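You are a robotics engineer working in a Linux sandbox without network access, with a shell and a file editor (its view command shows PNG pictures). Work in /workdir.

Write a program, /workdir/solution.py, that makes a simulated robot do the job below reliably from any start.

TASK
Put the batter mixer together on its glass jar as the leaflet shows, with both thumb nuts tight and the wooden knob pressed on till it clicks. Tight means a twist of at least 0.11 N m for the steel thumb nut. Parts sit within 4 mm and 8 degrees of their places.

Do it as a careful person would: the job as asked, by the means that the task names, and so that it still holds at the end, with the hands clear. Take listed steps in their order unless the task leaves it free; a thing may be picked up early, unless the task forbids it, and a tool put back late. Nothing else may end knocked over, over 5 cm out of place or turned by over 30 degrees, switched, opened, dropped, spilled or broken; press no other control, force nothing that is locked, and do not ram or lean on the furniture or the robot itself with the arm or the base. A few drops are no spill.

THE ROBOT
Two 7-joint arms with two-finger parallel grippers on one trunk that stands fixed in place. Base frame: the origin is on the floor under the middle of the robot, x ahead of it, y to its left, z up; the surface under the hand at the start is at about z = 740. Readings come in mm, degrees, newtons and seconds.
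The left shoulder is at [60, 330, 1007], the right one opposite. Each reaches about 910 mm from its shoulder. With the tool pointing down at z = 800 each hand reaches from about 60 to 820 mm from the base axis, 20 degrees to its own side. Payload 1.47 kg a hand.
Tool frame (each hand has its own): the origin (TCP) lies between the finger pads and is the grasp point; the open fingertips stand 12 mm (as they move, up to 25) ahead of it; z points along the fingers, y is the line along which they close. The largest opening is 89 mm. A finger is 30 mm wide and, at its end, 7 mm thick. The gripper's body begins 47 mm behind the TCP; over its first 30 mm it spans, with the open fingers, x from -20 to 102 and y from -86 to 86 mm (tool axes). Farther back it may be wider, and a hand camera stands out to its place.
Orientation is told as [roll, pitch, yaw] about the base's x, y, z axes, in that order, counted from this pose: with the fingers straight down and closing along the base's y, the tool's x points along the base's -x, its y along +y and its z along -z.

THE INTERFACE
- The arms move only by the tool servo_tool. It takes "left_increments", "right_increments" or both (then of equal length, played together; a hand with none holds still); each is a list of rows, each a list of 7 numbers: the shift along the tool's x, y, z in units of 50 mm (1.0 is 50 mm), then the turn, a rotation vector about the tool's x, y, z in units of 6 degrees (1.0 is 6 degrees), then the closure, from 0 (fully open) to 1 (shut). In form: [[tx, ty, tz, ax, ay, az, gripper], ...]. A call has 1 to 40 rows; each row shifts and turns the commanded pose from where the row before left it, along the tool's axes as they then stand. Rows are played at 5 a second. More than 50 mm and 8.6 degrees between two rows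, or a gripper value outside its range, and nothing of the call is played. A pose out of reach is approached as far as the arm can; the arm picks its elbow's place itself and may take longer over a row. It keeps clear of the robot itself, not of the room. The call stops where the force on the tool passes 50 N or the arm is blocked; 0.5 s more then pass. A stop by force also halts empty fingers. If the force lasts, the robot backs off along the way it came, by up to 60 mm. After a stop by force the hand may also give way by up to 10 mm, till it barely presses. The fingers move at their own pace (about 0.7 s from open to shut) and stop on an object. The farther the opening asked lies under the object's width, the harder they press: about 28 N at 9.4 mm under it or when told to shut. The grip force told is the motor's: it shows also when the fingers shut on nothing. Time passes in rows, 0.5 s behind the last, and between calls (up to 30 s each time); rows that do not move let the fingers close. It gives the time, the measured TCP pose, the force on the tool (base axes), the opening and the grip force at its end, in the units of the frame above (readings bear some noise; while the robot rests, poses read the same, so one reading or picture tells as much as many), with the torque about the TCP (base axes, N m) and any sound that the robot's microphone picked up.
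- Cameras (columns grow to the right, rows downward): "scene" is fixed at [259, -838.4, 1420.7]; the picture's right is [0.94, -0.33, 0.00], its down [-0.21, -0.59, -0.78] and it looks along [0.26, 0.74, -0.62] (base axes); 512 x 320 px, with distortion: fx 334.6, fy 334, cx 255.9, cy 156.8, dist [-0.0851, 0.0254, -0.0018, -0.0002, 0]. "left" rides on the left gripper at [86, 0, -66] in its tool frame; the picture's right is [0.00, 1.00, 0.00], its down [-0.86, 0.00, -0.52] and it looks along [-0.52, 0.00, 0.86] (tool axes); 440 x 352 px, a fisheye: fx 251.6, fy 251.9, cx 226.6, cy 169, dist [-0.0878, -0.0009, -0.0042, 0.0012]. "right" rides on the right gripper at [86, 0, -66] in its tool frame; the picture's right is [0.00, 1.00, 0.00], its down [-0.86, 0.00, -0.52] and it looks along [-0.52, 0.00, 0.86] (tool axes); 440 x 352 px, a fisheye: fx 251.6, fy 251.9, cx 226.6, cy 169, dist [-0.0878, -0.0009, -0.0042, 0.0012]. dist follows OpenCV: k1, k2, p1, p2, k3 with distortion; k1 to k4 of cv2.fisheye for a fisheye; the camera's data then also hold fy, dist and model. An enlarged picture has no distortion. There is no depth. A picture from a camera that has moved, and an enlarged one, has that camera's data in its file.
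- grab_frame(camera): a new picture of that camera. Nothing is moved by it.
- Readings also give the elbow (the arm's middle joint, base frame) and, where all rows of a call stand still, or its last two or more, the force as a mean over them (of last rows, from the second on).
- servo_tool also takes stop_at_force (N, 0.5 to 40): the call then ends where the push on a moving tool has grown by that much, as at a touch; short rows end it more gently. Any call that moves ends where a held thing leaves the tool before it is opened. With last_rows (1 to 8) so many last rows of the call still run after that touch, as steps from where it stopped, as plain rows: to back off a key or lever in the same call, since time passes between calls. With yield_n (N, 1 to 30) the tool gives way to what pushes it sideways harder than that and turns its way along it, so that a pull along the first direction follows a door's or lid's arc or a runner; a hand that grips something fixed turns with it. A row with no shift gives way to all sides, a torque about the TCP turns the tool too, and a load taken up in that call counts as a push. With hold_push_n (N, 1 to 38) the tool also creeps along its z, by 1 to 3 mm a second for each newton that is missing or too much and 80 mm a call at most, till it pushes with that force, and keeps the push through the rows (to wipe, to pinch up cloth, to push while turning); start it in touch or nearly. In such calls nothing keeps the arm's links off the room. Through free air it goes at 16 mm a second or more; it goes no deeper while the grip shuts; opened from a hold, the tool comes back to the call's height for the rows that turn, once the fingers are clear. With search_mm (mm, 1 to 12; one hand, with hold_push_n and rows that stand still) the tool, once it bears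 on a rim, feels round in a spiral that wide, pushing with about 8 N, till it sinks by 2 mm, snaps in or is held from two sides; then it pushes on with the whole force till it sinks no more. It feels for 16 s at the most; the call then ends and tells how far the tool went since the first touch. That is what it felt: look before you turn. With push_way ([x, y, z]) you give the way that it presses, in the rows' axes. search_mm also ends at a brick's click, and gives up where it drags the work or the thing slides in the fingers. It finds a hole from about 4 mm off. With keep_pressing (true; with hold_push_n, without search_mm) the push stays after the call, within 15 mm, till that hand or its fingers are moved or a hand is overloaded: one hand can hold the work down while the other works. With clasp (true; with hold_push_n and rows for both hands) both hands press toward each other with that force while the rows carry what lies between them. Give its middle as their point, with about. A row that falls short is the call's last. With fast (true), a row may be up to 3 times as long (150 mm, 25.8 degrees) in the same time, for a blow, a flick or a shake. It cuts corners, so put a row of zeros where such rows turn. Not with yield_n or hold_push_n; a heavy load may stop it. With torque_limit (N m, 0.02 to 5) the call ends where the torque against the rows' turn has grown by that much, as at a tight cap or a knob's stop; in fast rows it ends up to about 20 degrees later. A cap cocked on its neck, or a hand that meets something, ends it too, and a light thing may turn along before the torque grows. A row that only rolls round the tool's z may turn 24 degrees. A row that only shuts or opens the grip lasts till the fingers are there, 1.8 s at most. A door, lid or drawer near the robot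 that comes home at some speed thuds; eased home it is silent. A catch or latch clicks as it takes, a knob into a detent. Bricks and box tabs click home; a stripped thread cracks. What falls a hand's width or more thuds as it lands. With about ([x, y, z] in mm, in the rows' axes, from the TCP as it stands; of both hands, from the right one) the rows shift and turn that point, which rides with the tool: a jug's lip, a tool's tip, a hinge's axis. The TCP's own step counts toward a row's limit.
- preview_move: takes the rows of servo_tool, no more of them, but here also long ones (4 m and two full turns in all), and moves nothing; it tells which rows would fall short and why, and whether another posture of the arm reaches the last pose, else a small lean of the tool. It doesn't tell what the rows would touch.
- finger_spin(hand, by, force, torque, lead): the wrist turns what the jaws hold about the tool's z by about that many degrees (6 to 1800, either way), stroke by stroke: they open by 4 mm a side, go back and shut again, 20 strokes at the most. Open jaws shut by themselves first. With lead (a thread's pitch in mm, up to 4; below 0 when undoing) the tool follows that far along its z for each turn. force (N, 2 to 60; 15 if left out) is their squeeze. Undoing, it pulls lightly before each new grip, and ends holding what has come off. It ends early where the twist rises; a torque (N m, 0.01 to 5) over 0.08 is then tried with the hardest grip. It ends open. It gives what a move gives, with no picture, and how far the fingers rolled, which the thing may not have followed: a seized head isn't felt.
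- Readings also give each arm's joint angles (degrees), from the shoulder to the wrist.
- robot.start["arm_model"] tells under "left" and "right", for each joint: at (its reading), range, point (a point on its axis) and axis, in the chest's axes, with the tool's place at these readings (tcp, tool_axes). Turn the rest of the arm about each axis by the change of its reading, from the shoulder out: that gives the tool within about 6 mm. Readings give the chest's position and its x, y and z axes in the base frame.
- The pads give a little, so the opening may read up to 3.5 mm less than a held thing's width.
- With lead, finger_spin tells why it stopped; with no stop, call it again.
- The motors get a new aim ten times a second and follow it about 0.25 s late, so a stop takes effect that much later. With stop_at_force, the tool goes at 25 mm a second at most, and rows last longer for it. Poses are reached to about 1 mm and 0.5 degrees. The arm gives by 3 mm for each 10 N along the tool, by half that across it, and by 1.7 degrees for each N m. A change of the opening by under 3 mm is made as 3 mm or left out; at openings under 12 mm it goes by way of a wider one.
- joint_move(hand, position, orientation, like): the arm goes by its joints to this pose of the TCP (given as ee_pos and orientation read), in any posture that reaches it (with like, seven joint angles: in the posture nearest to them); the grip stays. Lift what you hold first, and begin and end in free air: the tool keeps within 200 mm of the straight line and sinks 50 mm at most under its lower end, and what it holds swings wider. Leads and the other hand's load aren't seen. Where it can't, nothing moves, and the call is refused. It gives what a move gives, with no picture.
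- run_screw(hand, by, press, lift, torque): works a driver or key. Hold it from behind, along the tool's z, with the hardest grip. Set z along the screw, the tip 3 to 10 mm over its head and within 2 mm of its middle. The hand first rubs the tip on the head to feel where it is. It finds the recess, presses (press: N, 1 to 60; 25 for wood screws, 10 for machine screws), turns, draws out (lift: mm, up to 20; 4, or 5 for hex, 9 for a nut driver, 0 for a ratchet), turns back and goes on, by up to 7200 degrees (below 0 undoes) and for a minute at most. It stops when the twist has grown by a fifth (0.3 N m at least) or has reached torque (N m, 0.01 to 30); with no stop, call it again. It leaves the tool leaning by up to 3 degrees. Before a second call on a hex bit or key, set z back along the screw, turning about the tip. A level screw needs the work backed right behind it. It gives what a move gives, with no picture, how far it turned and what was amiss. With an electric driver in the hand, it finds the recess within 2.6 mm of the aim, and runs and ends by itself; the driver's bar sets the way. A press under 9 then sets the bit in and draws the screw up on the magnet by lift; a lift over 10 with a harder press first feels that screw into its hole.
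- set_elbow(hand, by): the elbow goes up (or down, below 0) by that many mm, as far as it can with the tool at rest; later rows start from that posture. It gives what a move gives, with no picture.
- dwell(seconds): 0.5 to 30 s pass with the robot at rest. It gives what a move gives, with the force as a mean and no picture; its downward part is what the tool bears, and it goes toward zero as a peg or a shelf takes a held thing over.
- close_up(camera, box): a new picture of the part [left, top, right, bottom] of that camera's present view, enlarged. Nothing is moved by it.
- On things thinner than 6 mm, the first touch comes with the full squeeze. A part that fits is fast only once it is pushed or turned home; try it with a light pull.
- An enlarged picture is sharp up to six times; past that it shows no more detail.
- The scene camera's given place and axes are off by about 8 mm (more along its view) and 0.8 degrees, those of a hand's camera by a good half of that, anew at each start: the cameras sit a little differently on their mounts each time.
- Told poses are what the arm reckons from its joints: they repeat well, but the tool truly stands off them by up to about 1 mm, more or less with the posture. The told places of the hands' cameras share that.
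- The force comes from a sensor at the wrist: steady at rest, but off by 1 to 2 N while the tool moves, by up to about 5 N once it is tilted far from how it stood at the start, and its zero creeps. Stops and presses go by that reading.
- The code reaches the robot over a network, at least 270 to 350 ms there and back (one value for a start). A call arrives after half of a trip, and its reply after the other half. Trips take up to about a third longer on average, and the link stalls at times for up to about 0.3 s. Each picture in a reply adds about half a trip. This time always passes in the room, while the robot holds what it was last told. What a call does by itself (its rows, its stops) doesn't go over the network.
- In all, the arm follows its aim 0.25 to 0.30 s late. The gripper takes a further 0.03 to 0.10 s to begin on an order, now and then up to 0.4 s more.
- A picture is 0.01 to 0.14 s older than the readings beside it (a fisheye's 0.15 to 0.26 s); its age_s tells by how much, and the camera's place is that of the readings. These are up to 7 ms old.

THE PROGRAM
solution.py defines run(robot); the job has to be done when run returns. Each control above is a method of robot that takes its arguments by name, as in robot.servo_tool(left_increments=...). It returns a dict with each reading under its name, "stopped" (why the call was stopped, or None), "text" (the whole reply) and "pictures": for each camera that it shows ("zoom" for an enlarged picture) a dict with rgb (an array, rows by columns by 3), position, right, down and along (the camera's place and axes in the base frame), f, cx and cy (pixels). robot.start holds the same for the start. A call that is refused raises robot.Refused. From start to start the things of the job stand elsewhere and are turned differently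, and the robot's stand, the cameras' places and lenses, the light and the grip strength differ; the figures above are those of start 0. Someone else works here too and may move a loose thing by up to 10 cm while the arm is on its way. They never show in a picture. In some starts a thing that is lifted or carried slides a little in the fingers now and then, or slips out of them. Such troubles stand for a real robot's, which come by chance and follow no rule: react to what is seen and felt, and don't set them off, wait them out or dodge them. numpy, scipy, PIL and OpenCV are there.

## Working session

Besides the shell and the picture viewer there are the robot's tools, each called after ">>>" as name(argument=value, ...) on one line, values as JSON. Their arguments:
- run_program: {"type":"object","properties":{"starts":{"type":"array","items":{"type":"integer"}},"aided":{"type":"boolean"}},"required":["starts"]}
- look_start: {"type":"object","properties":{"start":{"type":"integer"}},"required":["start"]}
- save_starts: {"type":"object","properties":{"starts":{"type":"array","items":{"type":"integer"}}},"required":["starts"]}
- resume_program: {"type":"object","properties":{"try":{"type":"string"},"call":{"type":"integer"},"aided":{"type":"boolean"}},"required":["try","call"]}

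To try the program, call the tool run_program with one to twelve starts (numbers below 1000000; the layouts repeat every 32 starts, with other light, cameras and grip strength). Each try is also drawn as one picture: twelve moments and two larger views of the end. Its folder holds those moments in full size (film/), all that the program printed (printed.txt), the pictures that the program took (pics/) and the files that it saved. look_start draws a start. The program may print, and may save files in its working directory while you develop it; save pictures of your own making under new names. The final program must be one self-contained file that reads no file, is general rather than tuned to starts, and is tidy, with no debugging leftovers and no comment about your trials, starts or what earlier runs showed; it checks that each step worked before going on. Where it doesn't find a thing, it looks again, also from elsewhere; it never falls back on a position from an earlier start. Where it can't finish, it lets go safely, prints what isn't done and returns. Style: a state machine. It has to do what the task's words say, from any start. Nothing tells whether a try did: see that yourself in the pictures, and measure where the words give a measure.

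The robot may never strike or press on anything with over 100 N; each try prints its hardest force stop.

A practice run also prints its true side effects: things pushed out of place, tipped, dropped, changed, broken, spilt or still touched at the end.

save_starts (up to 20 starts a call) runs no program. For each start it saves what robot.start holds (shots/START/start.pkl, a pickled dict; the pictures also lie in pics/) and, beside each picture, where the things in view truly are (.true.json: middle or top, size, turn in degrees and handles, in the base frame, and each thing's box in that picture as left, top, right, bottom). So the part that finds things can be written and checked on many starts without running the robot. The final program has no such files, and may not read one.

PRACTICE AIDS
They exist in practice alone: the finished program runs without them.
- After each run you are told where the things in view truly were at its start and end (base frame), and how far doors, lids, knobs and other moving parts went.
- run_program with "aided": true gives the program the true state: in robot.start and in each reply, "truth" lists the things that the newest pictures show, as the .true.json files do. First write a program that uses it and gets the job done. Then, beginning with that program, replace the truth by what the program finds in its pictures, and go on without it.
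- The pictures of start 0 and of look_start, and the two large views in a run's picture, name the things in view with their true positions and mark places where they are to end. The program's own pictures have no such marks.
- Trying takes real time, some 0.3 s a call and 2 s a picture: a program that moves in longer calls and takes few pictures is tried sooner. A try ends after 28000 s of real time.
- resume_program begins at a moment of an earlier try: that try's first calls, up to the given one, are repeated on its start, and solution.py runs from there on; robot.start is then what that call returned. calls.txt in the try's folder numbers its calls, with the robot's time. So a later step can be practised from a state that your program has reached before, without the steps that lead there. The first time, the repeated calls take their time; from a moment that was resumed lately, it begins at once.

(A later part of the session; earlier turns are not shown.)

>>> run_program(starts=[24,28,30,0,1,2,3,4])

```text
start 24: the program ran to its end; ended at 2308 s after 876 calls; force stops 0; side effects: none; picture: runs/039_start24/film.png
truly, at the start (base frame, mm): wire beater middle [321.0, 128.0, 771.0], turned 74.0 degrees; wire beater middle [564.0, 265.0, 771.0], turned -13.0 degrees; cream gear plate middle [423.0, 337.0, 775.0], turned 21.0 degrees; small brass gear middle [571.0, 91.0, 758.0], turned -20.0 degrees; small brass gear middle [311.0, 60.0, 758.0], turned 160.0 degrees; large red gear middle [310.0, -259.0, 779.0], turned 166.0 degrees; green bridge middle [470.0, -80.0, 764.0], turned -90.0 degrees; green crank middle [549.0, -115.0, 767.0], turned 5.0 degrees; steel thumb nut middle [477.0, -248.0, 759.0], turned 69.0 degrees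; steel thumb nut middle [565.0, -213.0, 759.0], turned -170.0 degrees; wooden crank knob middle [590.0, -9.0, 764.0], turned -96.0 degrees; glass mixer jar middle [465.0, 120.0, 807.0], turned -90.0 degrees; oak parts board middle [445.0, 120.0, 754.0], turned -90.0 degrees
truly, at the end (base frame, mm): wire beater middle [450.0, 146.0, 823.0], turned 91.0 degrees; wire beater middle [451.0, 94.0, 823.0], turned 0.0 degrees; cream gear plate middle [467.0, 119.0, 879.0], turned -88.0 degrees; small brass gear middle [451.0, 145.0, 874.0], turned 2.0 degrees; small brass gear middle [451.0, 93.0, 874.0], turned -89.0 degrees; large red gear middle [476.0, 120.0, 895.0], turned -180.0 degrees; green bridge middle [476.0, 120.0, 885.0], turned -88.0 degrees; green crank middle [453.0, 120.0, 920.0], turned -180.0 degrees; steel thumb nut middle [477.0, 70.0, 896.0], turned 17.0 degrees; steel thumb nut middle [475.0, 170.0, 896.0], turned -164.0 degrees; wooden crank knob middle [429.0, 120.0, 936.0], turned -28.0 degrees; pot stand frame middle [555.0, -715.0, 749.0], turned -90.0 degrees; dark slat middle [655.0, -685.0, 749.0], turned -88.0 degrees
beater 1: in place
beater 2: the beater does not sit in the jaws as it should
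beater 2: the left hand did not get where it was sent
beater 2: the left hand did not get where it was sent
beater 2: the left hand did not get where it was sent
beater 2: the left hand did not get where it was sent
beater 2: the left hand did not get where it was sent
beater 2: the left hand did not get where it was sent
beater 2: the beater slipped out of the fingers
beater 2: in place
plate: the plate does not sit in the jaws as it should
plate: the plate does not go on
plate: the plate does not sit in the jaws as it should
plate: in place
brass gear 1: in place
brass gear 2: in place
red gear: in place
bridge: in place
thumb nut 1: in place
thumb nut 2: in place
crank: in place
knob: in place
The mixer is put together.

start 28: the program ran to its end; ended at 2862 s after 1154 calls; force stops 0; side effects: none; picture: runs/039_start28/film.png
truly, at the start (base frame, mm): wire beater middle [370.0, -100.0, 771.0], turned 156.0 degrees; wire beater middle [538.0, 209.0, 771.0], turned -36.0 degrees; cream gear plate middle [358.0, 234.0, 775.0], turned 114.0 degrees; small brass gear middle [578.0, -142.0, 758.0], turned -170.0 degrees; small brass gear middle [632.0, -129.0, 758.0], turned -122.0 degrees; large red gear middle [616.0, -373.0, 779.0], turned 78.0 degrees; green bridge middle [520.0, -230.0, 764.0], turned -90.0 degrees; green crank middle [310.0, -231.0, 762.0], turned -106.0 degrees; steel thumb nut middle [405.0, -380.0, 759.0], turned 28.0 degrees; steel thumb nut middle [530.0, -448.0, 759.0], turned 66.0 degrees; wooden crank knob middle [483.0, -181.0, 764.0], turned -19.0 degrees; glass mixer jar middle [515.0, -30.0, 807.0], turned -90.0 degrees; oak parts board middle [495.0, -30.0, 754.0], turned -90.0 degrees
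truly, at the end (base frame, mm): wire beater middle [501.0, -4.0, 823.0], turned -180.0 degrees; wire beater middle [501.0, -56.0, 823.0], turned -178.0 degrees; cream gear plate middle [517.0, -30.0, 879.0], turned -90.0 degrees; small brass gear middle [501.0, -56.0, 874.0], turned -179.0 degrees; small brass gear middle [501.0, -4.0, 874.0], turned 90.0 degrees; large red gear middle [526.0, -30.0, 895.0], turned -1.0 degrees; green bridge middle [527.0, -29.0, 885.0], turned -90.0 degrees; green crank middle [309.0, -232.0, 761.0], turned -104.0 degrees; steel thumb nut middle [527.0, 20.0, 896.0], turned 42.0 degrees; steel thumb nut middle [526.0, -80.0, 896.0], turned 75.0 degrees; wooden crank knob middle [484.0, -181.0, 764.0], turned -19.0 degrees; glass mixer jar middle [516.0, -30.0, 807.0], turned -90.0 degrees; oak parts board middle [495.0, -30.0, 754.0], turned -90.0 degrees
beater 1: in place
beater 2: the beater slipped out of the fingers
beater 2: in place
plate: the plate slipped out of the fingers
plate: in place
brass gear 1: in place
brass gear 2: in place
red gear: the red gear slipped out of the fingers
red gear: in place
bridge: in place
thumb nut 1: in place
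thumb nut 2: in place
crank: the crank is not where it seemed to be
crank: the crank is not where it seemed to be
crank: the crank is not where it seemed to be
crank: the crank is not where it seemed to be
crank: the crank is not where it seemed to be
crank: the crank is not where it seemed to be
crank: the crank is not where it seemed to be
crank: the crank is not where it seemed to be
crank: the crank is not where it seemed to be

start 30: the program ran to its end; ended at 1805 s after 683 calls; force stops 0; side effects: none; picture: runs/039_start30/film.png
truly, at the start (base frame, mm): wire beater middle [641.0, 105.0, 767.0], turned -66.0 degrees; wire beater middle [566.0, 173.0, 767.0], turned -83.0 degrees; cream gear plate middle [501.0, 349.0, 775.0], turned 69.0 degrees; small brass gear middle [381.0, -50.0, 758.0], turned 151.0 degrees; small brass gear middle [708.0, -149.0, 758.0], turned -36.0 degrees; large red gear middle [688.0, -296.0, 779.0], turned 151.0 degrees; green bridge middle [570.0, -180.0, 764.0], turned -90.0 degrees; green crank middle [490.0, -233.0, 767.0], turned 18.0 degrees; steel thumb nut middle [612.0, -382.0, 759.0], turned 2.0 degrees; steel thumb nut middle [541.0, -344.0, 759.0], turned 64.0 degrees; wooden crank knob middle [363.0, -241.0, 752.0], turned -149.0 degrees; glass mixer jar middle [565.0, 20.0, 807.0], turned -90.0 degrees; oak parts board middle [545.0, 20.0, 754.0], turned -90.0 degrees
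truly, at the end (base frame, mm): wire beater middle [551.0, 46.0, 823.0], turned 90.0 degrees; wire beater middle [551.0, -6.0, 823.0], turned 90.0 degrees; cream gear plate middle [568.0, 19.0, 879.0], turned -91.0 degrees; small brass gear middle [552.0, 46.0, 874.0], turned 179.0 degrees; small brass gear middle [551.0, -6.0, 874.0], turned -91.0 degrees; large red gear middle [577.0, 19.0, 895.0], turned 87.0 degrees; green bridge middle [577.0, 19.0, 885.0], turned -91.0 degrees; green crank middle [554.0, 20.0, 921.0], turned 177.0 degrees; steel thumb nut middle [575.0, -31.0, 896.0], turned -76.0 degrees; steel thumb nut middle [578.0, 69.0, 896.0], turned 102.0 degrees; wooden crank knob middle [530.0, 21.0, 937.0], turned 56.0 degrees
beater 1: in place
beater 2: in place
plate: in place
brass gear 1: in place
brass gear 2: in place
red gear: in place
bridge: in place
thumb nut 1: in place
thumb nut 2: in place
crank: in place
knob: in place
The mixer is put together.

start 0: the program ran to its end; ended at 1772 s after 660 calls; force stops 0; side effects: none; picture: runs/039_start0/film.png
truly, at the start (base frame, mm): wire beater middle [600.0, 112.0, 771.0], turned -89.0 degrees; wire beater middle [661.0, 49.0, 771.0], turned -81.0 degrees; cream gear plate middle [454.0, 204.0, 775.0], turned 150.0 degrees; small brass gear middle [629.0, -327.0, 758.0], turned 141.0 degrees; small brass gear middle [610.0, -276.0, 758.0], turned 177.0 degrees; large red gear middle [580.0, -392.0, 779.0], turned -116.0 degrees; green bridge middle [570.0, -280.0, 764.0], turned -90.0 degrees; green crank middle [396.0, 2.0, 767.0], turned -178.0 degrees; steel thumb nut middle [548.0, -495.0, 759.0], turned 65.0 degrees; steel thumb nut middle [684.0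, -435.0, 759.0], turned -1.0 degrees; wooden crank knob middle [488.0, -345.0, 764.0], turned 107.0 degrees; glass mixer jar middle [565.0, -80.0, 807.0], turned -90.0 degrees; oak parts board middle [545.0, -80.0, 754.0], turned -90.0 degrees
truly, at the end (base frame, mm): wire beater middle [552.0, -55.0, 823.0], turned -179.0 degrees; wire beater middle [551.0, -107.0, 823.0], turned -90.0 degrees; cream gear plate middle [568.0, -81.0, 879.0], turned -92.0 degrees; small brass gear middle [551.0, -107.0, 874.0], turned 89.0 degrees; small brass gear middle [552.0, -54.0, 874.0], turned 0.0 degrees; large red gear middle [577.0, -81.0, 895.0], turned -95.0 degrees; green bridge middle [578.0, -81.0, 885.0], turned -91.0 degrees; green crank middle [554.0, -80.0, 921.0], turned 175.0 degrees; steel thumb nut middle [578.0, -32.0, 896.0], turned 161.0 degrees; steel thumb nut middle [576.0, -132.0, 896.0], turned -106.0 degrees; wooden crank knob middle [530.0, -78.0, 937.0], turned -36.0 degrees
beater 1: in place
beater 2: in place
plate: in place
brass gear 1: in place
brass gear 2: in place
red gear: in place
bridge: in place
thumb nut 1: in place
thumb nut 2: in place
crank: in place
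knob: in place
The mixer is put together.

start 1: the program ran to its end; ended at 1885 s after 683 calls; force stops 0; side effects: none; picture: runs/039_start1/film.png
truly, at the start (base frame, mm): wire beater middle [586.0, 463.0, 756.0], turned -147.0 degrees; wire beater middle [382.0, 263.0, 771.0], turned -121.0 degrees; cream gear plate middle [349.0, 413.0, 775.0], turned 108.0 degrees; small brass gear middle [268.0, -56.0, 758.0], turned -175.0 degrees; small brass gear middle [528.0, 129.0, 758.0], turned -176.0 degrees; large red gear middle [392.0, -258.0, 779.0], turned 102.0 degrees; green bridge middle [420.0, -80.0, 764.0], turned -90.0 degrees; green crank middle [244.0, 213.0, 767.0], turned -10.0 degrees; steel thumb nut middle [268.0, -230.0, 759.0], turned 125.0 degrees; steel thumb nut middle [490.0, -196.0, 759.0], turned -45.0 degrees; wooden crank knob middle [339.0, -61.0, 764.0], turned 21.0 degrees; glass mixer jar middle [415.0, 120.0, 807.0], turned -90.0 degrees; oak parts board middle [395.0, 120.0, 754.0], turned -90.0 degrees; leaflet middle [740.0, 30.0, 873.0], turned -74.0 degrees
truly, at the end (base frame, mm): wire beater middle [400.0, 146.0, 823.0], turned -90.0 degrees; wire beater middle [400.0, 94.0, 823.0], turned -90.0 degrees; cream gear plate middle [416.0, 119.0, 879.0], turned -90.0 degrees; small brass gear middle [399.0, 93.0, 874.0], turned -90.0 degrees; small brass gear middle [400.0, 145.0, 874.0], turned 180.0 degrees; large red gear middle [425.0, 119.0, 895.0], turned 176.0 degrees; green bridge middle [425.0, 119.0, 885.0], turned -90.0 degrees; green crank middle [402.0, 121.0, 921.0], turned 176.0 degrees; steel thumb nut middle [425.0, 169.0, 896.0], turned 45.0 degrees; steel thumb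 nut middle [425.0, 69.0, 896.0], turned -106.0 degrees; wooden crank knob middle [378.0, 122.0, 937.0], turned -31.0 degrees; pot stand frame middle [505.0, -715.0, 749.0], turned -90.0 degrees; dark slat middle [605.0, -685.0, 749.0], turned -88.0 degrees; dark slat middle [649.0, -685.0, 749.0], turned -91.0 degrees
beater 1: in place
beater 2: in place
plate: in place
brass gear 1: in place
brass gear 2: in place
red gear: in place
bridge: in place
thumb nut 1: in place
thumb nut 2: in place
crank: in place
knob: in place
The mixer is put together.

start 2: the program ran to its end; ended at 1818 s after 656 calls; force stops 0; side effects: none; picture: runs/039_start2/film.png
truly, at the start (base frame, mm): wire beater middle [512.0, 404.0, 771.0], turned 54.0 degrees; wire beater middle [591.0, 258.0, 755.0], turned 17.0 degrees; cream gear plate middle [346.0, 392.0, 775.0], turned -154.0 degrees; small brass gear middle [284.0, -166.0, 758.0], turned 88.0 degrees; small brass gear middle [505.0, 81.0, 758.0], turned 164.0 degrees; large red gear middle [495.0, -286.0, 779.0], turned 33.0 degrees; green bridge middle [420.0, -130.0, 764.0], turned -90.0 degrees; green crank middle [224.0, -67.0, 767.0], turned 18.0 degrees; steel thumb nut middle [232.0, -265.0, 759.0], turned -59.0 degrees; steel thumb nut middle [343.0, -284.0, 759.0], turned 91.0 degrees; wooden crank knob middle [599.0, -250.0, 752.0], turned 45.0 degrees; glass mixer jar middle [415.0, 70.0, 807.0], turned -90.0 degrees; oak parts board middle [395.0, 70.0, 754.0], turned -90.0 degrees; leaflet middle [727.0, -31.0, 873.0], turned -88.0 degrees
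truly, at the end (base frame, mm): wire beater middle [402.0, 96.0, 823.0], turned -1.0 degrees; wire beater middle [401.0, 44.0, 823.0], turned 180.0 degrees; cream gear plate middle [418.0, 69.0, 879.0], turned -93.0 degrees; small brass gear middle [401.0, 44.0, 874.0], turned 89.0 degrees; small brass gear middle [402.0, 96.0, 874.0], turned 178.0 degrees; large red gear middle [427.0, 69.0, 895.0], turned 86.0 degrees; green bridge middle [427.0, 69.0, 885.0], turned -93.0 degrees; green crank middle [404.0, 70.0, 920.0], turned 176.0 degrees; steel thumb nut middle [425.0, 19.0, 896.0], turned -137.0 degrees; steel thumb nut middle [429.0, 119.0, 896.0], turned 41.0 degrees; wooden crank knob middle [380.0, 71.0, 936.0], turned -168.0 degrees; pot stand frame middle [505.0, -765.0, 749.0], turned -90.0 degrees; dark slat middle [605.0, -735.0, 749.0], turned -88.0 degrees
beater 1: in place
beater 2: in place
plate: in place
brass gear 1: in place
brass gear 2: in place
red gear: in place
bridge: in place
thumb nut 1: in place
thumb nut 2: in place
crank: in place
knob: in place
The mixer is put together.

start 3: the program ran to its end; ended at 2093 s after 806 calls; force stops 0; side effects: none; picture: runs/039_start3/film.png
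truly, at the start (base frame, mm): wire beater middle [551.0, 256.0, 771.0], turned -16.0 degrees; wire beater middle [444.0, 245.0, 771.0], turned 128.0 degrees; cream gear plate middle [484.0, 446.0, 775.0], turned 26.0 degrees; small brass gear middle [329.0, -115.0, 758.0], turned 162.0 degrees; small brass gear middle [477.0, -69.0, 758.0], turned -179.0 degrees; large red gear middle [540.0, -170.0, 779.0], turned -105.0 degrees; green bridge middle [420.0, -80.0, 764.0], turned -90.0 degrees; green crank middle [302.0, -48.0, 767.0], turned 21.0 degrees; steel thumb nut middle [297.0, -168.0, 759.0], turned -32.0 degrees; steel thumb nut middle [362.0, -254.0, 759.0], turned 32.0 degrees; wooden crank knob middle [196.0, -45.0, 752.0], turned -156.0 degrees; glass mixer jar middle [415.0, 120.0, 807.0], turned -90.0 degrees; leaflet middle [733.0, 40.0, 873.0], turned -95.0 degrees; oak parts board middle [395.0, 120.0, 754.0], turned -90.0 degrees
truly, at the end (base frame, mm): wire beater middle [400.0, 147.0, 823.0], turned 89.0 degrees; wire beater middle [400.0, 95.0, 823.0], turned 180.0 degrees; cream gear plate middle [417.0, 121.0, 879.0], turned -90.0 degrees; small brass gear middle [400.0, 147.0, 874.0], turned 179.0 degrees; small brass gear middle [401.0, 95.0, 874.0], turned -91.0 degrees; large red gear middle [426.0, 121.0, 895.0], turned -93.0 degrees; green bridge middle [426.0, 121.0, 885.0], turned -90.0 degrees; green crank middle [403.0, 122.0, 920.0], turned 177.0 degrees; steel thumb nut middle [426.0, 71.0, 896.0], turned 13.0 degrees; steel thumb nut middle [426.0, 171.0, 896.0], turned 132.0 degrees; wooden crank knob middle [379.0, 123.0, 936.0], turned 113.0 degrees; pot stand frame middle [505.0, -715.0, 749.0], turned -90.0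 degrees; dark slat middle [605.0, -685.0, 749.0], turned -88.0 degrees; dark slat middle [649.0, -685.0, 749.0], turned -91.0 degrees
beater 1: the beater has been moved
beater 1: the beater has been moved
beater 1: the beater slipped out of the fingers
beater 1: in place
beater 2: in place
plate: in place
brass gear 1: in place
brass gear 2: in place
red gear: in place
bridge: in place
thumb nut 1: in place
thumb nut 2: in place
crank: in place
knob: in place
The mixer is put together.

start 4: the program ran to its end; ended at 2577 s after 1035 calls; force stops 0; side effects: none; picture: runs/039_start4/film.png
truly, at the start (base frame, mm): wire beater middle [734.0, 194.0, 756.0], turned -102.0 degrees; wire beater middle [671.0, 40.0, 773.0], turned -169.0 degrees; cream gear plate middle [460.0, 194.0, 775.0], turned 12.0 degrees; small brass gear middle [531.0, -269.0, 758.0], turned -84.0 degrees; small brass gear middle [667.0, -36.0, 758.0], turned 1.0 degrees; large red gear middle [685.0, -400.0, 779.0], turned -142.0 degrees; green bridge middle [570.0, -280.0, 764.0], turned -90.0 degrees; green crank middle [698.0, -140.0, 767.0], turned -109.0 degrees; steel thumb nut middle [560.0, -469.0, 759.0], turned 98.0 degrees; steel thumb nut middle [496.0, -479.0, 759.0], turned -156.0 degrees; wooden crank knob middle [348.0, -306.0, 752.0], turned -153.0 degrees; glass mixer jar middle [565.0, -80.0, 807.0], turned -90.0 degrees; oak parts board middle [545.0, -80.0, 754.0], turned -90.0 degrees
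truly, at the end (base frame, mm): wire beater middle [551.0, -107.0, 823.0], turned 0.0 degrees; wire beater middle [551.0, -55.0, 823.0], turned 180.0 degrees; cream gear plate middle [568.0, -81.0, 879.0], turned -89.0 degrees; small brass gear middle [552.0, -107.0, 874.0], turned 90.0 degrees; small brass gear middle [552.0, -55.0, 874.0], turned -1.0 degrees; large red gear middle [577.0, -81.0, 895.0], turned -1.0 degrees; green bridge middle [577.0, -81.0, 885.0], turned -90.0 degrees; green crank middle [554.0, -81.0, 921.0], turned 179.0 degrees; steel thumb nut middle [576.0, -31.0, 896.0], turned -166.0 degrees; steel thumb nut middle [577.0, -131.0, 896.0], turned 164.0 degrees; wooden crank knob middle [530.0, -81.0, 936.0], turned 80.0 degrees
beater 1: in place
beater 2: in place
plate: in place
brass gear 1: the brass gear slipped out of the fingers
brass gear 1: the brass gear slipped out of the fingers
brass gear 1: the brass gear slipped out of the fingers
brass gear 1: in place
brass gear 2: the brass gear has been moved
brass gear 2: in place
red gear: in place
bridge: the bridge slipped out of the fingers
bridge: the bridge is not where it seemed to be
bridge: in place
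thumb nut 1: in place
thumb nut 2: in place
crank: in place
knob: in place
The mixer is put together.
```

```bash
cd /workdir && grep -n "crank: find" runs/039_start28/log.txt | head -2; awk '/crank: choose/{f=1} f' runs/039_start28/log.txt | grep -E "fit|stock|!!" | cut -c1-170 | head -24; echo; awk '/beater 2: choose/{f=1} /brass gear 1: choose/{f=0} f' runs/039_start24/log.txt | cut -c1-250 | head -130
```

```text
320:== #741 t=1972 real=2839 crank: find
332:== #789 t=2068 real=2920 crank: find
  fit123 identify r crank a=0.26 core [ 309.78 -229.6   749.11] tilt 16.0 yaw -107.7
  fit124 identify r crank a=0.39 core [ 310.81 -231.6   754.42] tilt 16.0 yaw -104.9
!!  ['find', 'refute'] the crank is not where it seemed to be
  stock rails 519,-230; crank 564,-125; knob 482,-179; stand 606,225; stand 608,138; jar 516,-31; beater 500,-4; beater 500,-56; plate 517,-30; brass gear 500,-4; brass g
  fit125 identify r crank a=0.06 core [ 550.78 -111.85  782.02] tilt 22.4 yaw -11.0
  fit126 identify r crank a=0.05 core [ 551.53 -113.93  759.64] tilt 26.0 yaw 139.4
!!  ['find', 'refute'] the crank is not where it seemed to be
  stock rails 519,-230; crank 314,-233; knob 482,-176; stand 605,225; stand 606,140; jar 516,-31; beater 500,-4; beater 500,-56; plate 517,-30; brass gear 500,-4; brass g
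  fit127 identify r crank a=0.23 core [ 310.39 -230.99  754.54] tilt 2.5 yaw -102.1
  fit128 identify r crank a=0.29 core [ 310.98 -227.78  751.15] tilt 3.9 yaw -103.4
!!  ['find', 'refute'] the crank is not where it seemed to be
  stock rails 519,-230; crank 317,-189; knob 483,-179; stand 606,140; stand 606,225; jar 516,-31; beater 500,-4; beater 500,-56; plate 517,-30; brass gear 500,-4; brass g
  fit129 identify r crank a=0.17 core [ 315.84 -178.73  761.54] tilt 3.6 yaw 89.8
  fit130 identify r crank a=0.17 core [ 313.56 -177.08  748.53] tilt 2.6 yaw -89.9
!!  ['find', 'refute'] the crank is not where it seemed to be
  stock rails 519,-230; crank 561,-105; knob 482,-179; stand 606,226; stand 608,139; jar 516,-31; beater 500,-4; beater 500,-56; plate 517,-30; brass gear 500,-4; brass g
  fit131 identify r crank a=0.11 core [566.63 -91.   788.88] tilt 18.8 yaw -114.1
  fit132 identify r crank a=0.08 core [549.05 -93.07 790.8 ] tilt 6.6 yaw -157.7
!!  ['find', 'refute'] the crank is not where it seemed to be
  stock rails 519,-230; crank 509,42; knob 482,-176; stand 606,225; stand 606,140; jar 516,-31; beater 500,-4; beater 500,-56; plate 517,-30; brass gear 500,-4; brass gea
  fit133 identify l crank a=0.11 core [511.77  27.2  775.88] tilt 8.8 yaw -179.6
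  fit134 identify l crank a=0.10 core [495.71  27.91 776.36] tilt 21.0 yaw -169.3
!!  ['find', 'refute'] the crank is not where it seemed to be
  stock rails 519,-230; crank 313,-233; knob 483,-179; stand 606,226; stand 606,140; jar 516,-31; beater 500,-4; beater 500,-56; plate 517,-30; brass gear 500,-4; brass g

== #138 t=364 real=436 beater 2: choose
== #138 t=364 real=436 beater 2: find
   #139 off left [1.38 0.59 1.32] 0.3 at [572.11 268.32 910.03] [] 
  fit33 identify l beater a=0.50 core [564.17 263.58 771.26] tilt 106.3 yaw 75.4
== #142 t=375 real=449 beater 2: plan
  plan left cost 1.6 gcost 0.0 tilt 1 side 77 pitch 105 g [-5.36  0.   43.56] room 30.0 open 11 2.1s
== #142 t=375 real=456 beater 2: pick
   #145 joint_move left {'hand': 'left'} pos [567.6 279.5 966.3] F [-0.3 -0.1  0.1] M [ 0.03 -0.04  0.  ] gap 53.5 stop=None []
  fit34 take l beater a=0.52 core [564.33 263.35 771.45] tilt 106.1 yaw 76.2 d [ 0.16 -0.23  0.2 ] r [-0.14  0.27  0.06]
   #151 servo_tool left {'stop_at_force': 6} pos [567.9 281.1 782.6] F [-0.2 -0.1  0.1] M [ 0.02 -0.03  0.01] gap 53.5 stop=None []
  fit35 held l beater a=0.25 core [564.4  263.38 818.02] d [ 0.   -0.    0.02] r [-0.02  0.28 -0.46]
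!!  ['pick', 'check_grip'] the beater does not sit in the jaws as it should
== #154 t=406 real=478 beater 2: choose
== #154 t=406 real=478 beater 2: park
   #158 off left [ 3.29 -1.89 11.79] 0.8 at [ 364.92 -156.57  819.31] [] [ 39.5  35.8  23.   91.7 -15.5  62.1   7.6]
   #159 off left [ -1.31   1.05 -11.52] 0.9 at [ 368.21 -158.46  968.91] [] [ 39.5  29.3  24.8  80.2 -11.8  80.2   5.1]
   #159 blocked left the left hand did not get where it was sent from [ 366.9  -157.41  957.39] to [ 364.92 -156.57  819.31] [-0.06  0.11 -0.99] [ 0.5  -0.86 -0.12]
!!  ['park', 'lay_down', 'go', 'go'] the left hand did not get where it was sent
== #159 t=423 real=497 beater 2: choose
== #159 t=423 real=497 beater 2: park
   #160 off left [ 2.21 -3.29 11.71] 0.5 at [ 371.88 -149.61  819.31] [] [40.6 34.4 18.8 93.2 -8.7 60.  31.7]
   #161 off left [ -1.32   2.44 -11.74] 0.5 at [ 374.09 -152.9   968.87] [] [40.3 27.1 20.2 82.8 -6.2 77.7 30.7]
   #161 blocked left the left hand did not get where it was sent from [ 372.77 -150.46  957.12] to [ 371.88 -149.61  819.31] [-0.11  0.06 -0.99] [ 0.86 -0.5  -0.12]
!!  ['park', 'lay_down', 'go', 'go'] the left hand did not get where it was sent
== #161 t=428 real=505 beater 2: choose
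== #161 t=428 real=505 beater 2: park
   #162 off left [ 1.95 -3.38 11.47] 0.9 at [ 355.42 -159.12  819.31] [] [ 38.8  35.6  26.6  93.4 -21.9  61.6 -16.8]
   #163 off left [ -0.9    2.05 -11.4 ] 0.8 at [ 357.36 -162.5   969.06] [] [ 38.5  28.3  28.9  82.8 -16.9  79.1 -20.5]
   #163 blocked left the left hand did not get where it was sent from [ 356.46 -160.45  957.66] to [ 355.42 -159.12  819.31] [ 0.    0.12 -0.99] [-0.   -0.99 -0.12]
!!  ['park', 'lay_down', 'go', 'go'] the left hand did not get where it was sent
== #163 t=434 real=513 beater 2: choose
== #163 t=434 real=513 beater 2: park
   #164 off left [ 1.88 -3.79 11.13] 0.9 at [ 374.42 -140.11  819.31] [] [41.9 30.8 14.4 98.8 -1.9 54.5 55.5]
   #165 off left [ -0.45   1.92 -11.92] 0.6 at [ 376.3  -143.91  969.06] [] [41.5 23.2 15.4 88.3 -0.4 73.  55.8]
   #165 blocked left the left hand did not get where it was sent from [ 375.85 -141.99  957.15] to [ 374.42 -140.11  819.31] [-0.12  0.   -0.99] [ 0.99  0.   -0.12]
!!  ['park', 'lay_down', 'go', 'go'] the left hand did not get where it was sent
== #165 t=440 real=522 beater 2: choose
== #165 t=440 real=522 beater 2: park
   #166 off left [ 1.42 -2.57 11.33] 0.4 at [ 371.88 -130.61  819.31] [] [ 44.1  26.8  10.5 105.    3.   49.2  81.8]
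   #167 off left [ -1.16   1.9  -11.28] 0.5 at [ 373.29 -133.18  968.93] [] [43.5 18.1 11.2 95.7  3.8 67.6 82.8]
   #167 blocked left the left hand did not get where it was sent from [ 372.13 -131.28  957.66] to [ 371.88 -130.61  819.31] [-0.11 -0.06 -0.99] [ 0.86  0.5  -0.12]
!!  ['park', 'lay_down', 'go', 'go'] the left hand did not get where it was sent
== #167 t=445 real=529 beater 2: choose
== #167 t=445 real=529 beater 2: park
   #169 joint_move left {'hand': 'left'} pos [ 338.7 -149.6  969.5] F [-0.1 -0.1 -0.4] M [0.01 0.   0.  ] gap 31.1 stop=None []
   #170 off left [ 1.56 -2.1  11.17] 0.4 at [ 338.96 -149.61  819.31] [] [ 52.8  26.2  10.2 105.8 -15.3  49.3 -78.1]
   #171 off left [ -0.87   1.2  -11.84] 0.2 at [ 340.52 -151.71  968.9 ] [] [ 51.2  17.3  12.9  96.9 -11.9  66.9 -81.9]
   #171 blocked left the left hand did not get where it was sent from [ 339.65 -150.51  957.06] to [ 338.96 -149.61  819.31] [ 0.11  0.06 -0.99] [-0.86 -0.5  -0.12]
!!  ['park', 'lay_down', 'go', 'go'] the left hand did not get where it was sent
== #171 t=457 real=544 beater 2: choose
== #171 t=457 real=544 beater 2: park
   #173 joint_move left {'hand': 'left'} pos [ 365.1 -123.5  968.4] F [-0.1 -0.2 -1.1] M [0.02 0.   0.01] gap 31.1 stop=None []
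   #174 off left [ 1.76 -2.65 11.21] 0.3 at [ 364.92 -123.65  819.31] [] [ 47.8  22.8   6.8 111.8   5.3  42.4 110. ]
   #175 servo_tool left {} pos [ 365.9 -123.8  957.4] F [-0.1 -0.1 -0.2] M [ 0.02 -0.01  0.01] gap 0.0 stop=stopped in row 7 (left hand): the held thing left the tool; the commanded pose is now the measured one ['heard: thud']
!!  ['park', 'lay_down', 'go', 'go', '<genexpr>', '<genexpr>', 'leg', 'line', 'line', 'call'] the beater slipped out of the fingers
== #175 t=468 real=558 beater 2: survey
   #195 off left [0.83 1.38 0.09] 0.7 at [ 400.    560.87 1100.  ] [] 
  stock rails 470,-80; plate 423,336; red gear 310,-258; bridge 469,-84; crank 550,-117; brass gear 568,90; brass gear 311,60; beater 350,-130; thumb nut 568,-215; thumb nut 478,-249; knob 593,-11; stand 556,374; stand 555,289; jar 465,119; beater 44
== #208 t=526 real=615 beater 2: choose
== #208 t=526 real=615 beater 2: find
  fit36 identify r beater a=0.53 core [ 351.01 -129.76  766.93] tilt 91.6 yaw 105.7
== #212 t=550 real=631 beater 2: plan
  plan left cost 1.7 gcost 0.0 tilt 2 side -166 pitch 90 g [-14.71  14.71  45.  ] room 30.0 open 11 1.5s
== #212 t=550 real=633 beater 2: pick
   #214 off right [0.66 0.47 2.44] 0.3 at [ 400.   -561.13 1100.  ] [] 
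   #217 off left [-1.73 -0.55 -0.99] 0.5 at [ 335.36 -133.74  833.21] [] 
  fit37 take l beater a=0.52 core [ 350.42 -130.23  766.79] tilt 92.3 yaw 106.4 d [-0.6  -0.47 -0.14] r [-0.4   0.6  -0.04]
   #222 servo_tool left {'stop_at_force': 6} pos [ 334.5 -133.   789.3] F [0.  0.1 0. ] M [0. 0. 0.] gap 42.0 stop=None []
  fit38 held l beater a=0.53 core [ 349.97 -129.63  812.1 ] d [-0.08 -0.11 -0.06] r [ 0.05 -0.64  1.37]
== #225 t=584 real=656 beater 2: hand_over
   refused joint_move was refused: it found no way there; nothing moved
   #228 joint_move left {'hand': 'left'} pos [ 326.6 -120.7  978.2] F [ 0.2  0.3 -0.6] M [-0.03  0.05  0.02] gap 31.8 stop=None []
   #229 joint_move left {'hand': 'left'} pos [ 323.7 -110.3  987.4] F [ 0.2 -0.1 -0.5] M [ 0.02  0.03 -0.01] gap 31.8 stop=None []
   #230 joint_move left {'hand': 'left'} pos [325.1 -96.6 998.4] F [ 0.   0.  -0.6] M [0.   0.   0.01] gap 31.8 stop=None []
   #231 joint_move left {'hand': 'left'} pos [ 331.5  -79.4 1008.8] F [ 0.3  0.1 -0.7] M [-0.02  0.03 -0.01] gap 31.8 stop=None []
   #232 joint_move left {'hand': 'left'} pos [ 342.   -55.1 1012.7] F [ 0.5  0.1 -0.3] M [ 0.03  0.04 -0.04] gap 31.8 stop=None []
   #233 joint_move left {'hand': 'left'} pos [ 355.7  -22.4 1006.9] F [ 0.5  0.1 -0.6] M [ 0.    0.04 -0.06] gap 31.8 stop=None []
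  fit39 held l beater a=0.55 core [355.   -50.51 885.98] d [ 0.05 -0.08  0.23] r [-0.01 -0.18 -0.07]
  fit40 take r beater a=0.46 core [355.36 -49.55 886.07] tilt 35.3 yaw -39.0 d [0.36 0.96 0.09] r [0.51 0.19 0.32]
   #243 servo_tool right {'stop_at_force': 6} pos [355.6 -89.7 942. ] F [0.3 0.8 0.1] M [-0.09 -0.01  0.04] gap 24.1 stop=None []
   #247 off left [ 2.21 -0.59  1.12] 0.3 at [ 400.    560.87 1100.  ] [] 
  fit41 held r beater a=0.61 core [355.32 -49.26 885.68] d [-0.14 -0.09  0.16] r [-0.01  0.26 -0.13]
== #248 t=633 real=704 beater 2: fit
  fit42 inspect r jar a=0.65 core [465.49 120.12 764.7 ] tilt 0.1 yaw -90.3 d [-0.79  0.89 -0.24] r [ 0.18  0.05 -0.48]
  fit43 held r beater a=0.65 core [449.48  92.17 931.83] d [-1.08 -0.03  5.63] r [-0.11 -0.33  0.39]
   #264 servo_tool right {'stop_at_force': 5} pos [448.7  95.2 922.8] F [-0.3  0.2 -0.2] M [ 0.   -0.05  0.  ] gap 5.9 stop=None []
   #265 servo_tool right {'stop_at_force': 5} pos [448.7  95.2 897. ] F [-0.2  0.1 -0.3] M [ 0.04 -0.02  0.01] gap 5.9 stop=None []
== #267 t=677 real=749 beater 2: check
  fit44 inspect r jar a=0.60 core [465.26 120.41 764.88] tilt 0.1 yaw -90.1 d [-0.29 -0.24  0.18] r [-0.13  0.03  0.2 ]
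  fit45 locate r beater a=0.54 core [449.39  93.93 823.57] tilt 0.2 yaw 89.8 d [-0.48 -0.18 -0.31] r [ 0.14 -0.19  0.  ]
== #274 t=684 real=757 plate: choose
== #274 t=684 real=757 plate: find
   #280 joint_move left {'hand': 'left'} pos [382.5 408.8 964. ] F [0.  0.2 0.6] M [ 0.05  0.03 -0.02] gap 88.5 stop=None []
  fit46 identify l plate a=0.79 core [423.28 336.36 764.29] tilt 0.1 yaw 20.3
== #283 t=708 real=771 plate: plan
  plan left cost 1.7 gcost 1.1 tilt 0 side 80 pitch 0 g [ 0.  9. 33.] room 30.0 open 11 3.2s
== #283 t=708 real=774 plate: pick
   #287 joint_move left {'hand': 'left'} pos [420.5 344.9 967.6] F [0.  0.3 0.1] M [-0.04  0.01  0.  ] gap 21.3 stop=None []
  fit47 take l plate a=0.78 core [423.47 336.16 764.15] tilt 0.1 yaw 20.4 d [ 0.19 -0.2  -0.14] r [0.02 0.05 0.06]
   #294 servo_tool left {'stop_at_force': 6} pos [420.5 345.3 791.7] F [-0.1  0.1  0.5] M [-0.01 -0.01  0.  ] gap 21.3 stop=None []
  fit48 held l plate a=0.66 core [424.19 335.73 808.68] d [-0.04 -0.01 -0.02] r [ 0.15 -0.39 -0.3 ]
== #297 t=739 real=796 plate: fit
   #298 off left [ 0.04 -1.8  -0.3 ] 0.3 at [ 463.98  108.9  1013.79] [] 
  fit49 inspect l jar a=0.61 core [464.76 119.26 764.7 ] tilt 0.1 yaw -89.8 d [ 1.14 -0.49 -0.18] r [ 0.06 -0.01  0.3 ]
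  fit50 locate l beater a=0.52 core [449.29 145.42 823.62] tilt 0.5 yaw 0.7 d [ 0.61  0.21 -0.08] r [-0.14  0.5  -0.47]
  fit51 locate l beater a=0.61 core [448.62  92.8  824.1 ] tilt 0.0 yaw 89.6 d [-0.4   0.23  0.4 ] r [-0.04 -0.03 -0.51]
  fit52 held l plate a=0.26 core [466.51 117.69 908.66] d [0.52 0.03 0.13] r [-0.   -0.06  0.71]
!!  ['fit', 'check_grip'] the plate does not sit in the jaws as it should
== #307 t=756 real=820 plate: choose
== #307 t=756 real=820 plate: park
   #309 off left [-1.61  0.89 -0.96] 0.3 at [ 355.43 -149.11  981.24] [] 
   #312 servo_tool left {'stop_at_force': 5} pos [ 356.8 -148.7  804.6] F [0.3 0.1 0.4] M [-0.1   0.01  0.  ] gap 10.1 stop=stopped in row 21 (left hand): the force on the tool changed by as much as was asked; the commanded pose now lies on the row's
== #314 t=776 real=842 plate: choose
== #314 t=776 real=842 plate: find
   #315 off left [ 1.75 -0.84  1.63] 0.1 at [ 400.    560.87 1100.  ] [] 
   #319 joint_move right {'hand': 'right'} pos [267.1 -87.4 966.1] F [-1.2 -1.   1. ] M [0.16 0.02 0.21] gap 88.9 stop=None []
  fit53 identify r plate a=0.80 core [ 358.48 -137.67  763.81] tilt 0.2 yaw 177.6
== #322 t=798 real=856 plate: plan
  plan right cost 1.5 gcost 1.1 tilt 0 side 43 pitch 0 g [ 0.  9. 33.] room 30.0 open 11 2.4s
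== #322 t=798 real=859 plate: pick
  fit54 take r plate a=0.73 core [ 358.24 -137.64  763.69] tilt 0.0 yaw 177.6 d [-0.25  0.03 -0.13] r [-0.11  0.11  0.04]
   #329 servo_tool right {'stop_at_force': 6} pos [ 357.5 -147.4  790.7] F [-0.4 -0.2  0.6] M [ 0.05 -0.05  0.01] gap 21.3 stop=None []
  fit55 held r plate a=0.72 core [ 358.64 -138.08  809.05] d [-0.12 -0.13 -0.34] r [0.09 0.16 0.31]
== #332 t=820 real=876 plate: fit
   #333 off right [-1.51  1.19 -0.07] 0.2 at [334.98 120.16 961.94] [] 
  fit56 inspect r jar a=0.62 core [465.13 120.29 764.73] tilt 0.1 yaw -90.0 d [-1.02  0.37  0.03] r [-0.05 -0.06 -0.14]
  fit57 locate r beater a=0.39 core [446.23 146.09 823.79] tilt 2.8 yaw 3.2 d [-2.9  -0.15  0.06] r [ 0.39 -2.76  2.73]
  fit58 locate r beater a=0.50 core [449.12  94.19 824.13] tilt 0.5 yaw 89.7 d [-0.08  0.03  0.4 ] r [ 0.35 -0.32  0.21]
   #341 joint_move right {'hand': 'right'} pos [471.2 123.1 981.6] F [-0.2 -0.2 -0.8] M [ 0.06 -0.03  0.  ] gap 10.1 stop=None []
  fit59 held r plate a=0.69 core [462.33 121.48 907.8 ] d [-0.05  0.02  0.09] r [-0.02  0.07 -0.12]
```

```bash
cd /workdir && sed -n 150,319p src/30_vision.py
```

```text
    reach = max(reach * scale, 1.6)
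    offsets, trust = view.match(pixels, normals, reach)
    local = apply(inv(view.camera), points)
    slope = np.column_stack([normals, -(normals * local[:, :2]).sum(1) / local[:, 2]])
    slope = slope * (view.lens["f"] / local[:, 2:] / scale) @ view.camera[:3, :3].T
    return offsets / scale, firm * trust / (1 + (offsets / (0.5 * reach)) ** 2) ** 2, points, slope


def agreement(views, shape, T, strays=None):
    """Share of the visible edge points that lie on an edge of the pictures."""
    hits = []
    for i, view in enumerate(views):
        _, pixels, normals = view.visible(shape, T if strays is None else shifted(T, strays[i]))
        if len(pixels):
            offsets, trust = view.match(pixels, normals, 2.5)
            hits.append(trust * np.exp(-(offsets / max(1.2, 0.25 * view.scale(T[:3, 3]))) ** 2))
    hits = np.concatenate(hits or [[]])
    return float(hits.sum() / (len(hits) + 10))


class Prior:
    """What is known of a pose T beforehand: six spreads, in mm and degrees, along and about the axes of `about`."""

    def __init__(self, T, spread, about=None):
        self.T, self.spread, self.about = T, np.array(spread, float), T if about is None else about

    def terms(self, T):
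        """Firmness of the prior, and the motion about its point that would bring T onto it."""
        axes, point, move = np.kron(np.eye(2), self.about[:3, :3]), self.about[:3, 3], self.T @ inv(T)
        firm = axes @ np.diag(np.r_[self.spread[:3], np.radians(self.spread[3:])] ** -2.0) @ axes.T
        return firm, np.r_[apply(move, point) - point, np.radians(rotvec(move[:3, :3]))]


def refine(views, shape, T, reaches, prior=None):
    """(agreement, pose) at which a shape lies on the edges of the views; each camera's place may stray a little."""
    strays = np.zeros((len(views), 3))
    steady = (STRAY if len(views) > 1 else 0.01) ** -2
    for reach in reaches:
        pivot = apply(T, shape.middle) if prior is None else prior.about[:3, 3]
        H = np.diag([0.3 / reach ** 2] * 3 + [60 / reach ** 2] * 3 + [steady] * strays.size)
        g = np.r_[np.zeros(6), -steady * strays.ravel()]
        for i, view in enumerate(views):
            misfit, weight, points, slope = edge_terms(view, shape, shifted(T, strays[i]), reach)
            J = np.zeros((len(misfit), len(g)))
            J[:, :6], J[:, 6 + 3 * i:9 + 3 * i] = np.hstack([slope, np.cross(points - pivot, slope)]), slope
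            H, g = H + J.T @ (J * weight[:, None]), g + J.T @ (weight * misfit)
        if prior is not None:
            firm, off = prior.terms(T)
            H[:6, :6] += firm
            g[:6] += firm @ off
        step = np.linalg.solve(H, g)
        T, strays = twist(step[:6], pivot) @ T, strays + step[6:].reshape(-1, 3)
    return agreement(views, shape, T, strays), T


def sweep(views, shape, core, rotations, centre, span, keep, axes=np.eye(3)):
    """The best few of the poses with these rotations whose core lies within span of centre, along three axes."""
    pitch = max(0.7, float(np.prod(span) / 700) ** (1 / 3))
    grid = list(itertools.product(*[np.arange(-(s // pitch), s // pitch + 1) * pitch for s in span])) @ axes.T
    sheets = []
    for view in views:
        zoom = min(1.0, 1.5 / pitch / view.scale(centre))
        tone = cv2.resize(view.tone, None, fx=zoom, fy=zoom, interpolation=cv2.INTER_AREA)
        moves = np.round((view.project(centre + grid) - view.project(centre)) * zoom).astype(int)
        pad = int(np.abs(moves).max()) + 1
        maps = np.pad(edge_maps(tone, 1), ((0, 0), (pad, pad + 1), (pad, pad + 1)), constant_values=0.1)
        sheets.append((view, zoom, pad, (maps * 255).astype(np.uint8), moves + pad))
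    found = []
    for R in rotations:
        T, score = pose(centre - R @ core, R), np.zeros(len(grid))
        for view, zoom, pad, maps, moves in sheets:
            _, pixels, normals = view.visible(shape, T)
            if len(pixels) > 10:
                fit = slide(maps, stencil((pixels + 0.5) * zoom - 0.5, normals, 80), 2 * pad + 1, 2 * pad + 1)
                score += fit[moves[:, 1], moves[:, 0]]
        found.append((score.max(), shifted(T, grid[score.argmax()])))
    return [T for _, T in sorted(found, key=lambda f: -f[0])[:keep]]


def best_fit(views, shape, starts, reaches, prior=None):
    """(agreement, pose) of the best of the fits from several starts."""
    return max((refine(views, shape, T, reaches, prior) for T in starts), key=first)


def best_spin(views, kind, T):
    """Fit from a pose that is right but for the turn about the part's axis."""
    turned = [T @ pose(R=turn(Z, spin)) for spin in kind.spins]
    turned.sort(key=lambda S: -agreement(views, kind.shape, S))
    return best_fit(views, kind.shape, turned[:4], (0.8, 0.6, 0.5, 0.4, 0.3))


def track(views, kind, prior, reach=2.0, turns=(np.eye(3),)):
    """(agreement, pose) of a part that is within `reach` of where it is expected, after one of some turns."""
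    starts = [prior.T @ pose(R=R) for R in turns]
    return best_fit(views, kind.shape, starts, np.geomspace(reach, 0.35, 7), prior)


def seek(views, kind, prior, turns, span=(3, 3, 4)):
    """As track, for a part that may be farther off."""
    starts = sweep(views, kind.shape, kind.core, [prior.T[:3, :3] @ R for R in turns], apply(prior.T, kind.core), span, 4)
    return best_fit(views, kind.shape, [prior.T, *starts], np.geomspace(1.5, 0.35, 8), prior)


def recognise(views, kind, centre, span):
    """(agreement, pose) of a part that lies anyhow near a place."""
    rotations = [R @ turn(Z, phase) for R in kind.lies for phase in kind.phases]
    starts = sweep(views, kind.shape, kind.core, rotations, centre, span, 8)
    fits = [refine(views, kind.shape, T, (3, 2, 2, 1.5, 1, 1, 0.7)) for T in starts]
    fits.sort(key=lambda fit: -fit[0])
    return max((best_spin(views, kind, T) for _, T in fits[:2]), key=first)


def recognise_level(view, kind, centre):
    """As recognise, for a part that lies level, seen by a camera whose distance from it is not known well."""
    places = [centre + depth * unit(centre - view.eye) for depth in range(-28, 15, 7)]
    starts = [T for place in places for T in sweep([view], kind.shape, kind.core, kind.lies, place, (18, 18, 0), 2)]
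    return max((track([view], kind, Prior(T, (20, 20, 20, 0.4, 0.4, 20)), 3) for T in starts), key=first)


def identify(views, kind, centre, span=(14, 14, 16)):
    """As recognise, but one of the board's wooden stands does not pass for the knob."""
    score, T = recognise(views, kind, centre, span)
    if kind.name == "knob":
        score -= 2 * max(0, recognise(views, kit()["stand"], centre, span)[0] - score)
    return score, T


def track_held(view, kind, expected, pads):
    """(agreement, pose) of a part in the jaws, where it may have slid along the pads or swung about them."""
    score, T = track([view], kind, Prior(expected, (0.5, 0.15, 0.4, 0.15, 1, 1), pads))
    swings = [turn(pads[:3, 1], swing) @ expected[:3, :3] for swing in range(-40, 41, 4)]
    pivot = apply(inv(expected), pads[:3, 3])
    starts = [S for depth in (0, 6, 12)
              for S in sweep([view], kind.shape, pivot, swings, apply(pads, [0, 0, depth]), (12, 0, 5), 2, pads[:3, :3])]
    slid = max((track([view], kind, Prior(S, (3, 0.15, 3, 0.15, 4, 1), pads), 3) for S in [T, *starts]), key=first)
    return slid if slid[0] > 1.2 * score else (score, T)


def bend(joints, turns):
    """How the hand moves when an arm's joints, given as points and axes, turn by small angles in radians."""
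    points, axes = joints
    return twist(np.r_[turns @ np.cross(points, axes), turns @ axes], np.zeros(3))


def calibrate(kind, sightings):
    """Corrections for a camera's place on its mount and for the zeros of its arm's joints, and a thing's pose.

    sightings: for many views of that thing, the view, the arm's joints and the pose that the thing seems to have.
    Also gives how far the worst view then still strays.
    """
    T, correction, zeros, size = sightings[0][2], np.eye(4), np.zeros(7), 19 + 3 * len(sightings)
    firm = np.r_[[1e-3] * 3, [1] * 3, [4.0 ** -2] * 3, [0.008 ** -2] * 3, [0.0035 ** -2] * 7, [STRAY ** -2] * (size - 19)]
    strays = np.array([apply(T, kind.core) - apply(seen, kind.core) for _, _, seen in sightings])
    for reach in (2, 2, 1.5, 1, 0.7, 0.5, 0.5, 0.4):
        H = np.diag(firm)
        g = -firm * np.r_[np.zeros(6), correction[:3, 3], np.radians(rotvec(correction[:3, :3])), zeros, strays.ravel()]
        for i, (view, joints, _) in enumerate(sightings):
            view.camera = shifted(bend(joints, zeros) @ view.told @ correction, strays[i])
            misfit, weight, points, slope = edge_terms(view, kind.shape, T, reach)
            R, J = view.camera[:3, :3], np.zeros((len(misfit), size))
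            J[:, :6] = np.hstack([slope, np.cross(points - T[:3, 3], slope)])
            J[:, 6:12] = -np.hstack([slope @ R, np.cross(points - view.eye, slope) @ R])
            J[:, 12:19] = -np.column_stack([np.cross(points - point, slope) @ axis for point, axis in zip(*joints)])
            J[:, 19 + 3 * i:22 + 3 * i] = -slope
            H, g = H + J.T @ (J * weight[:, None]), g + J.T @ (weight * misfit)
        step = np.linalg.solve(H, g)
        T, correction = twist(step[:6], T[:3, 3]) @ T, correction @ twist(step[6:12], np.zeros(3))
        zeros, strays = zeros + step[12:19], strays + step[19:].reshape(-1, 3)
    return correction, zeros, T, float(np.abs(strays).max())
```

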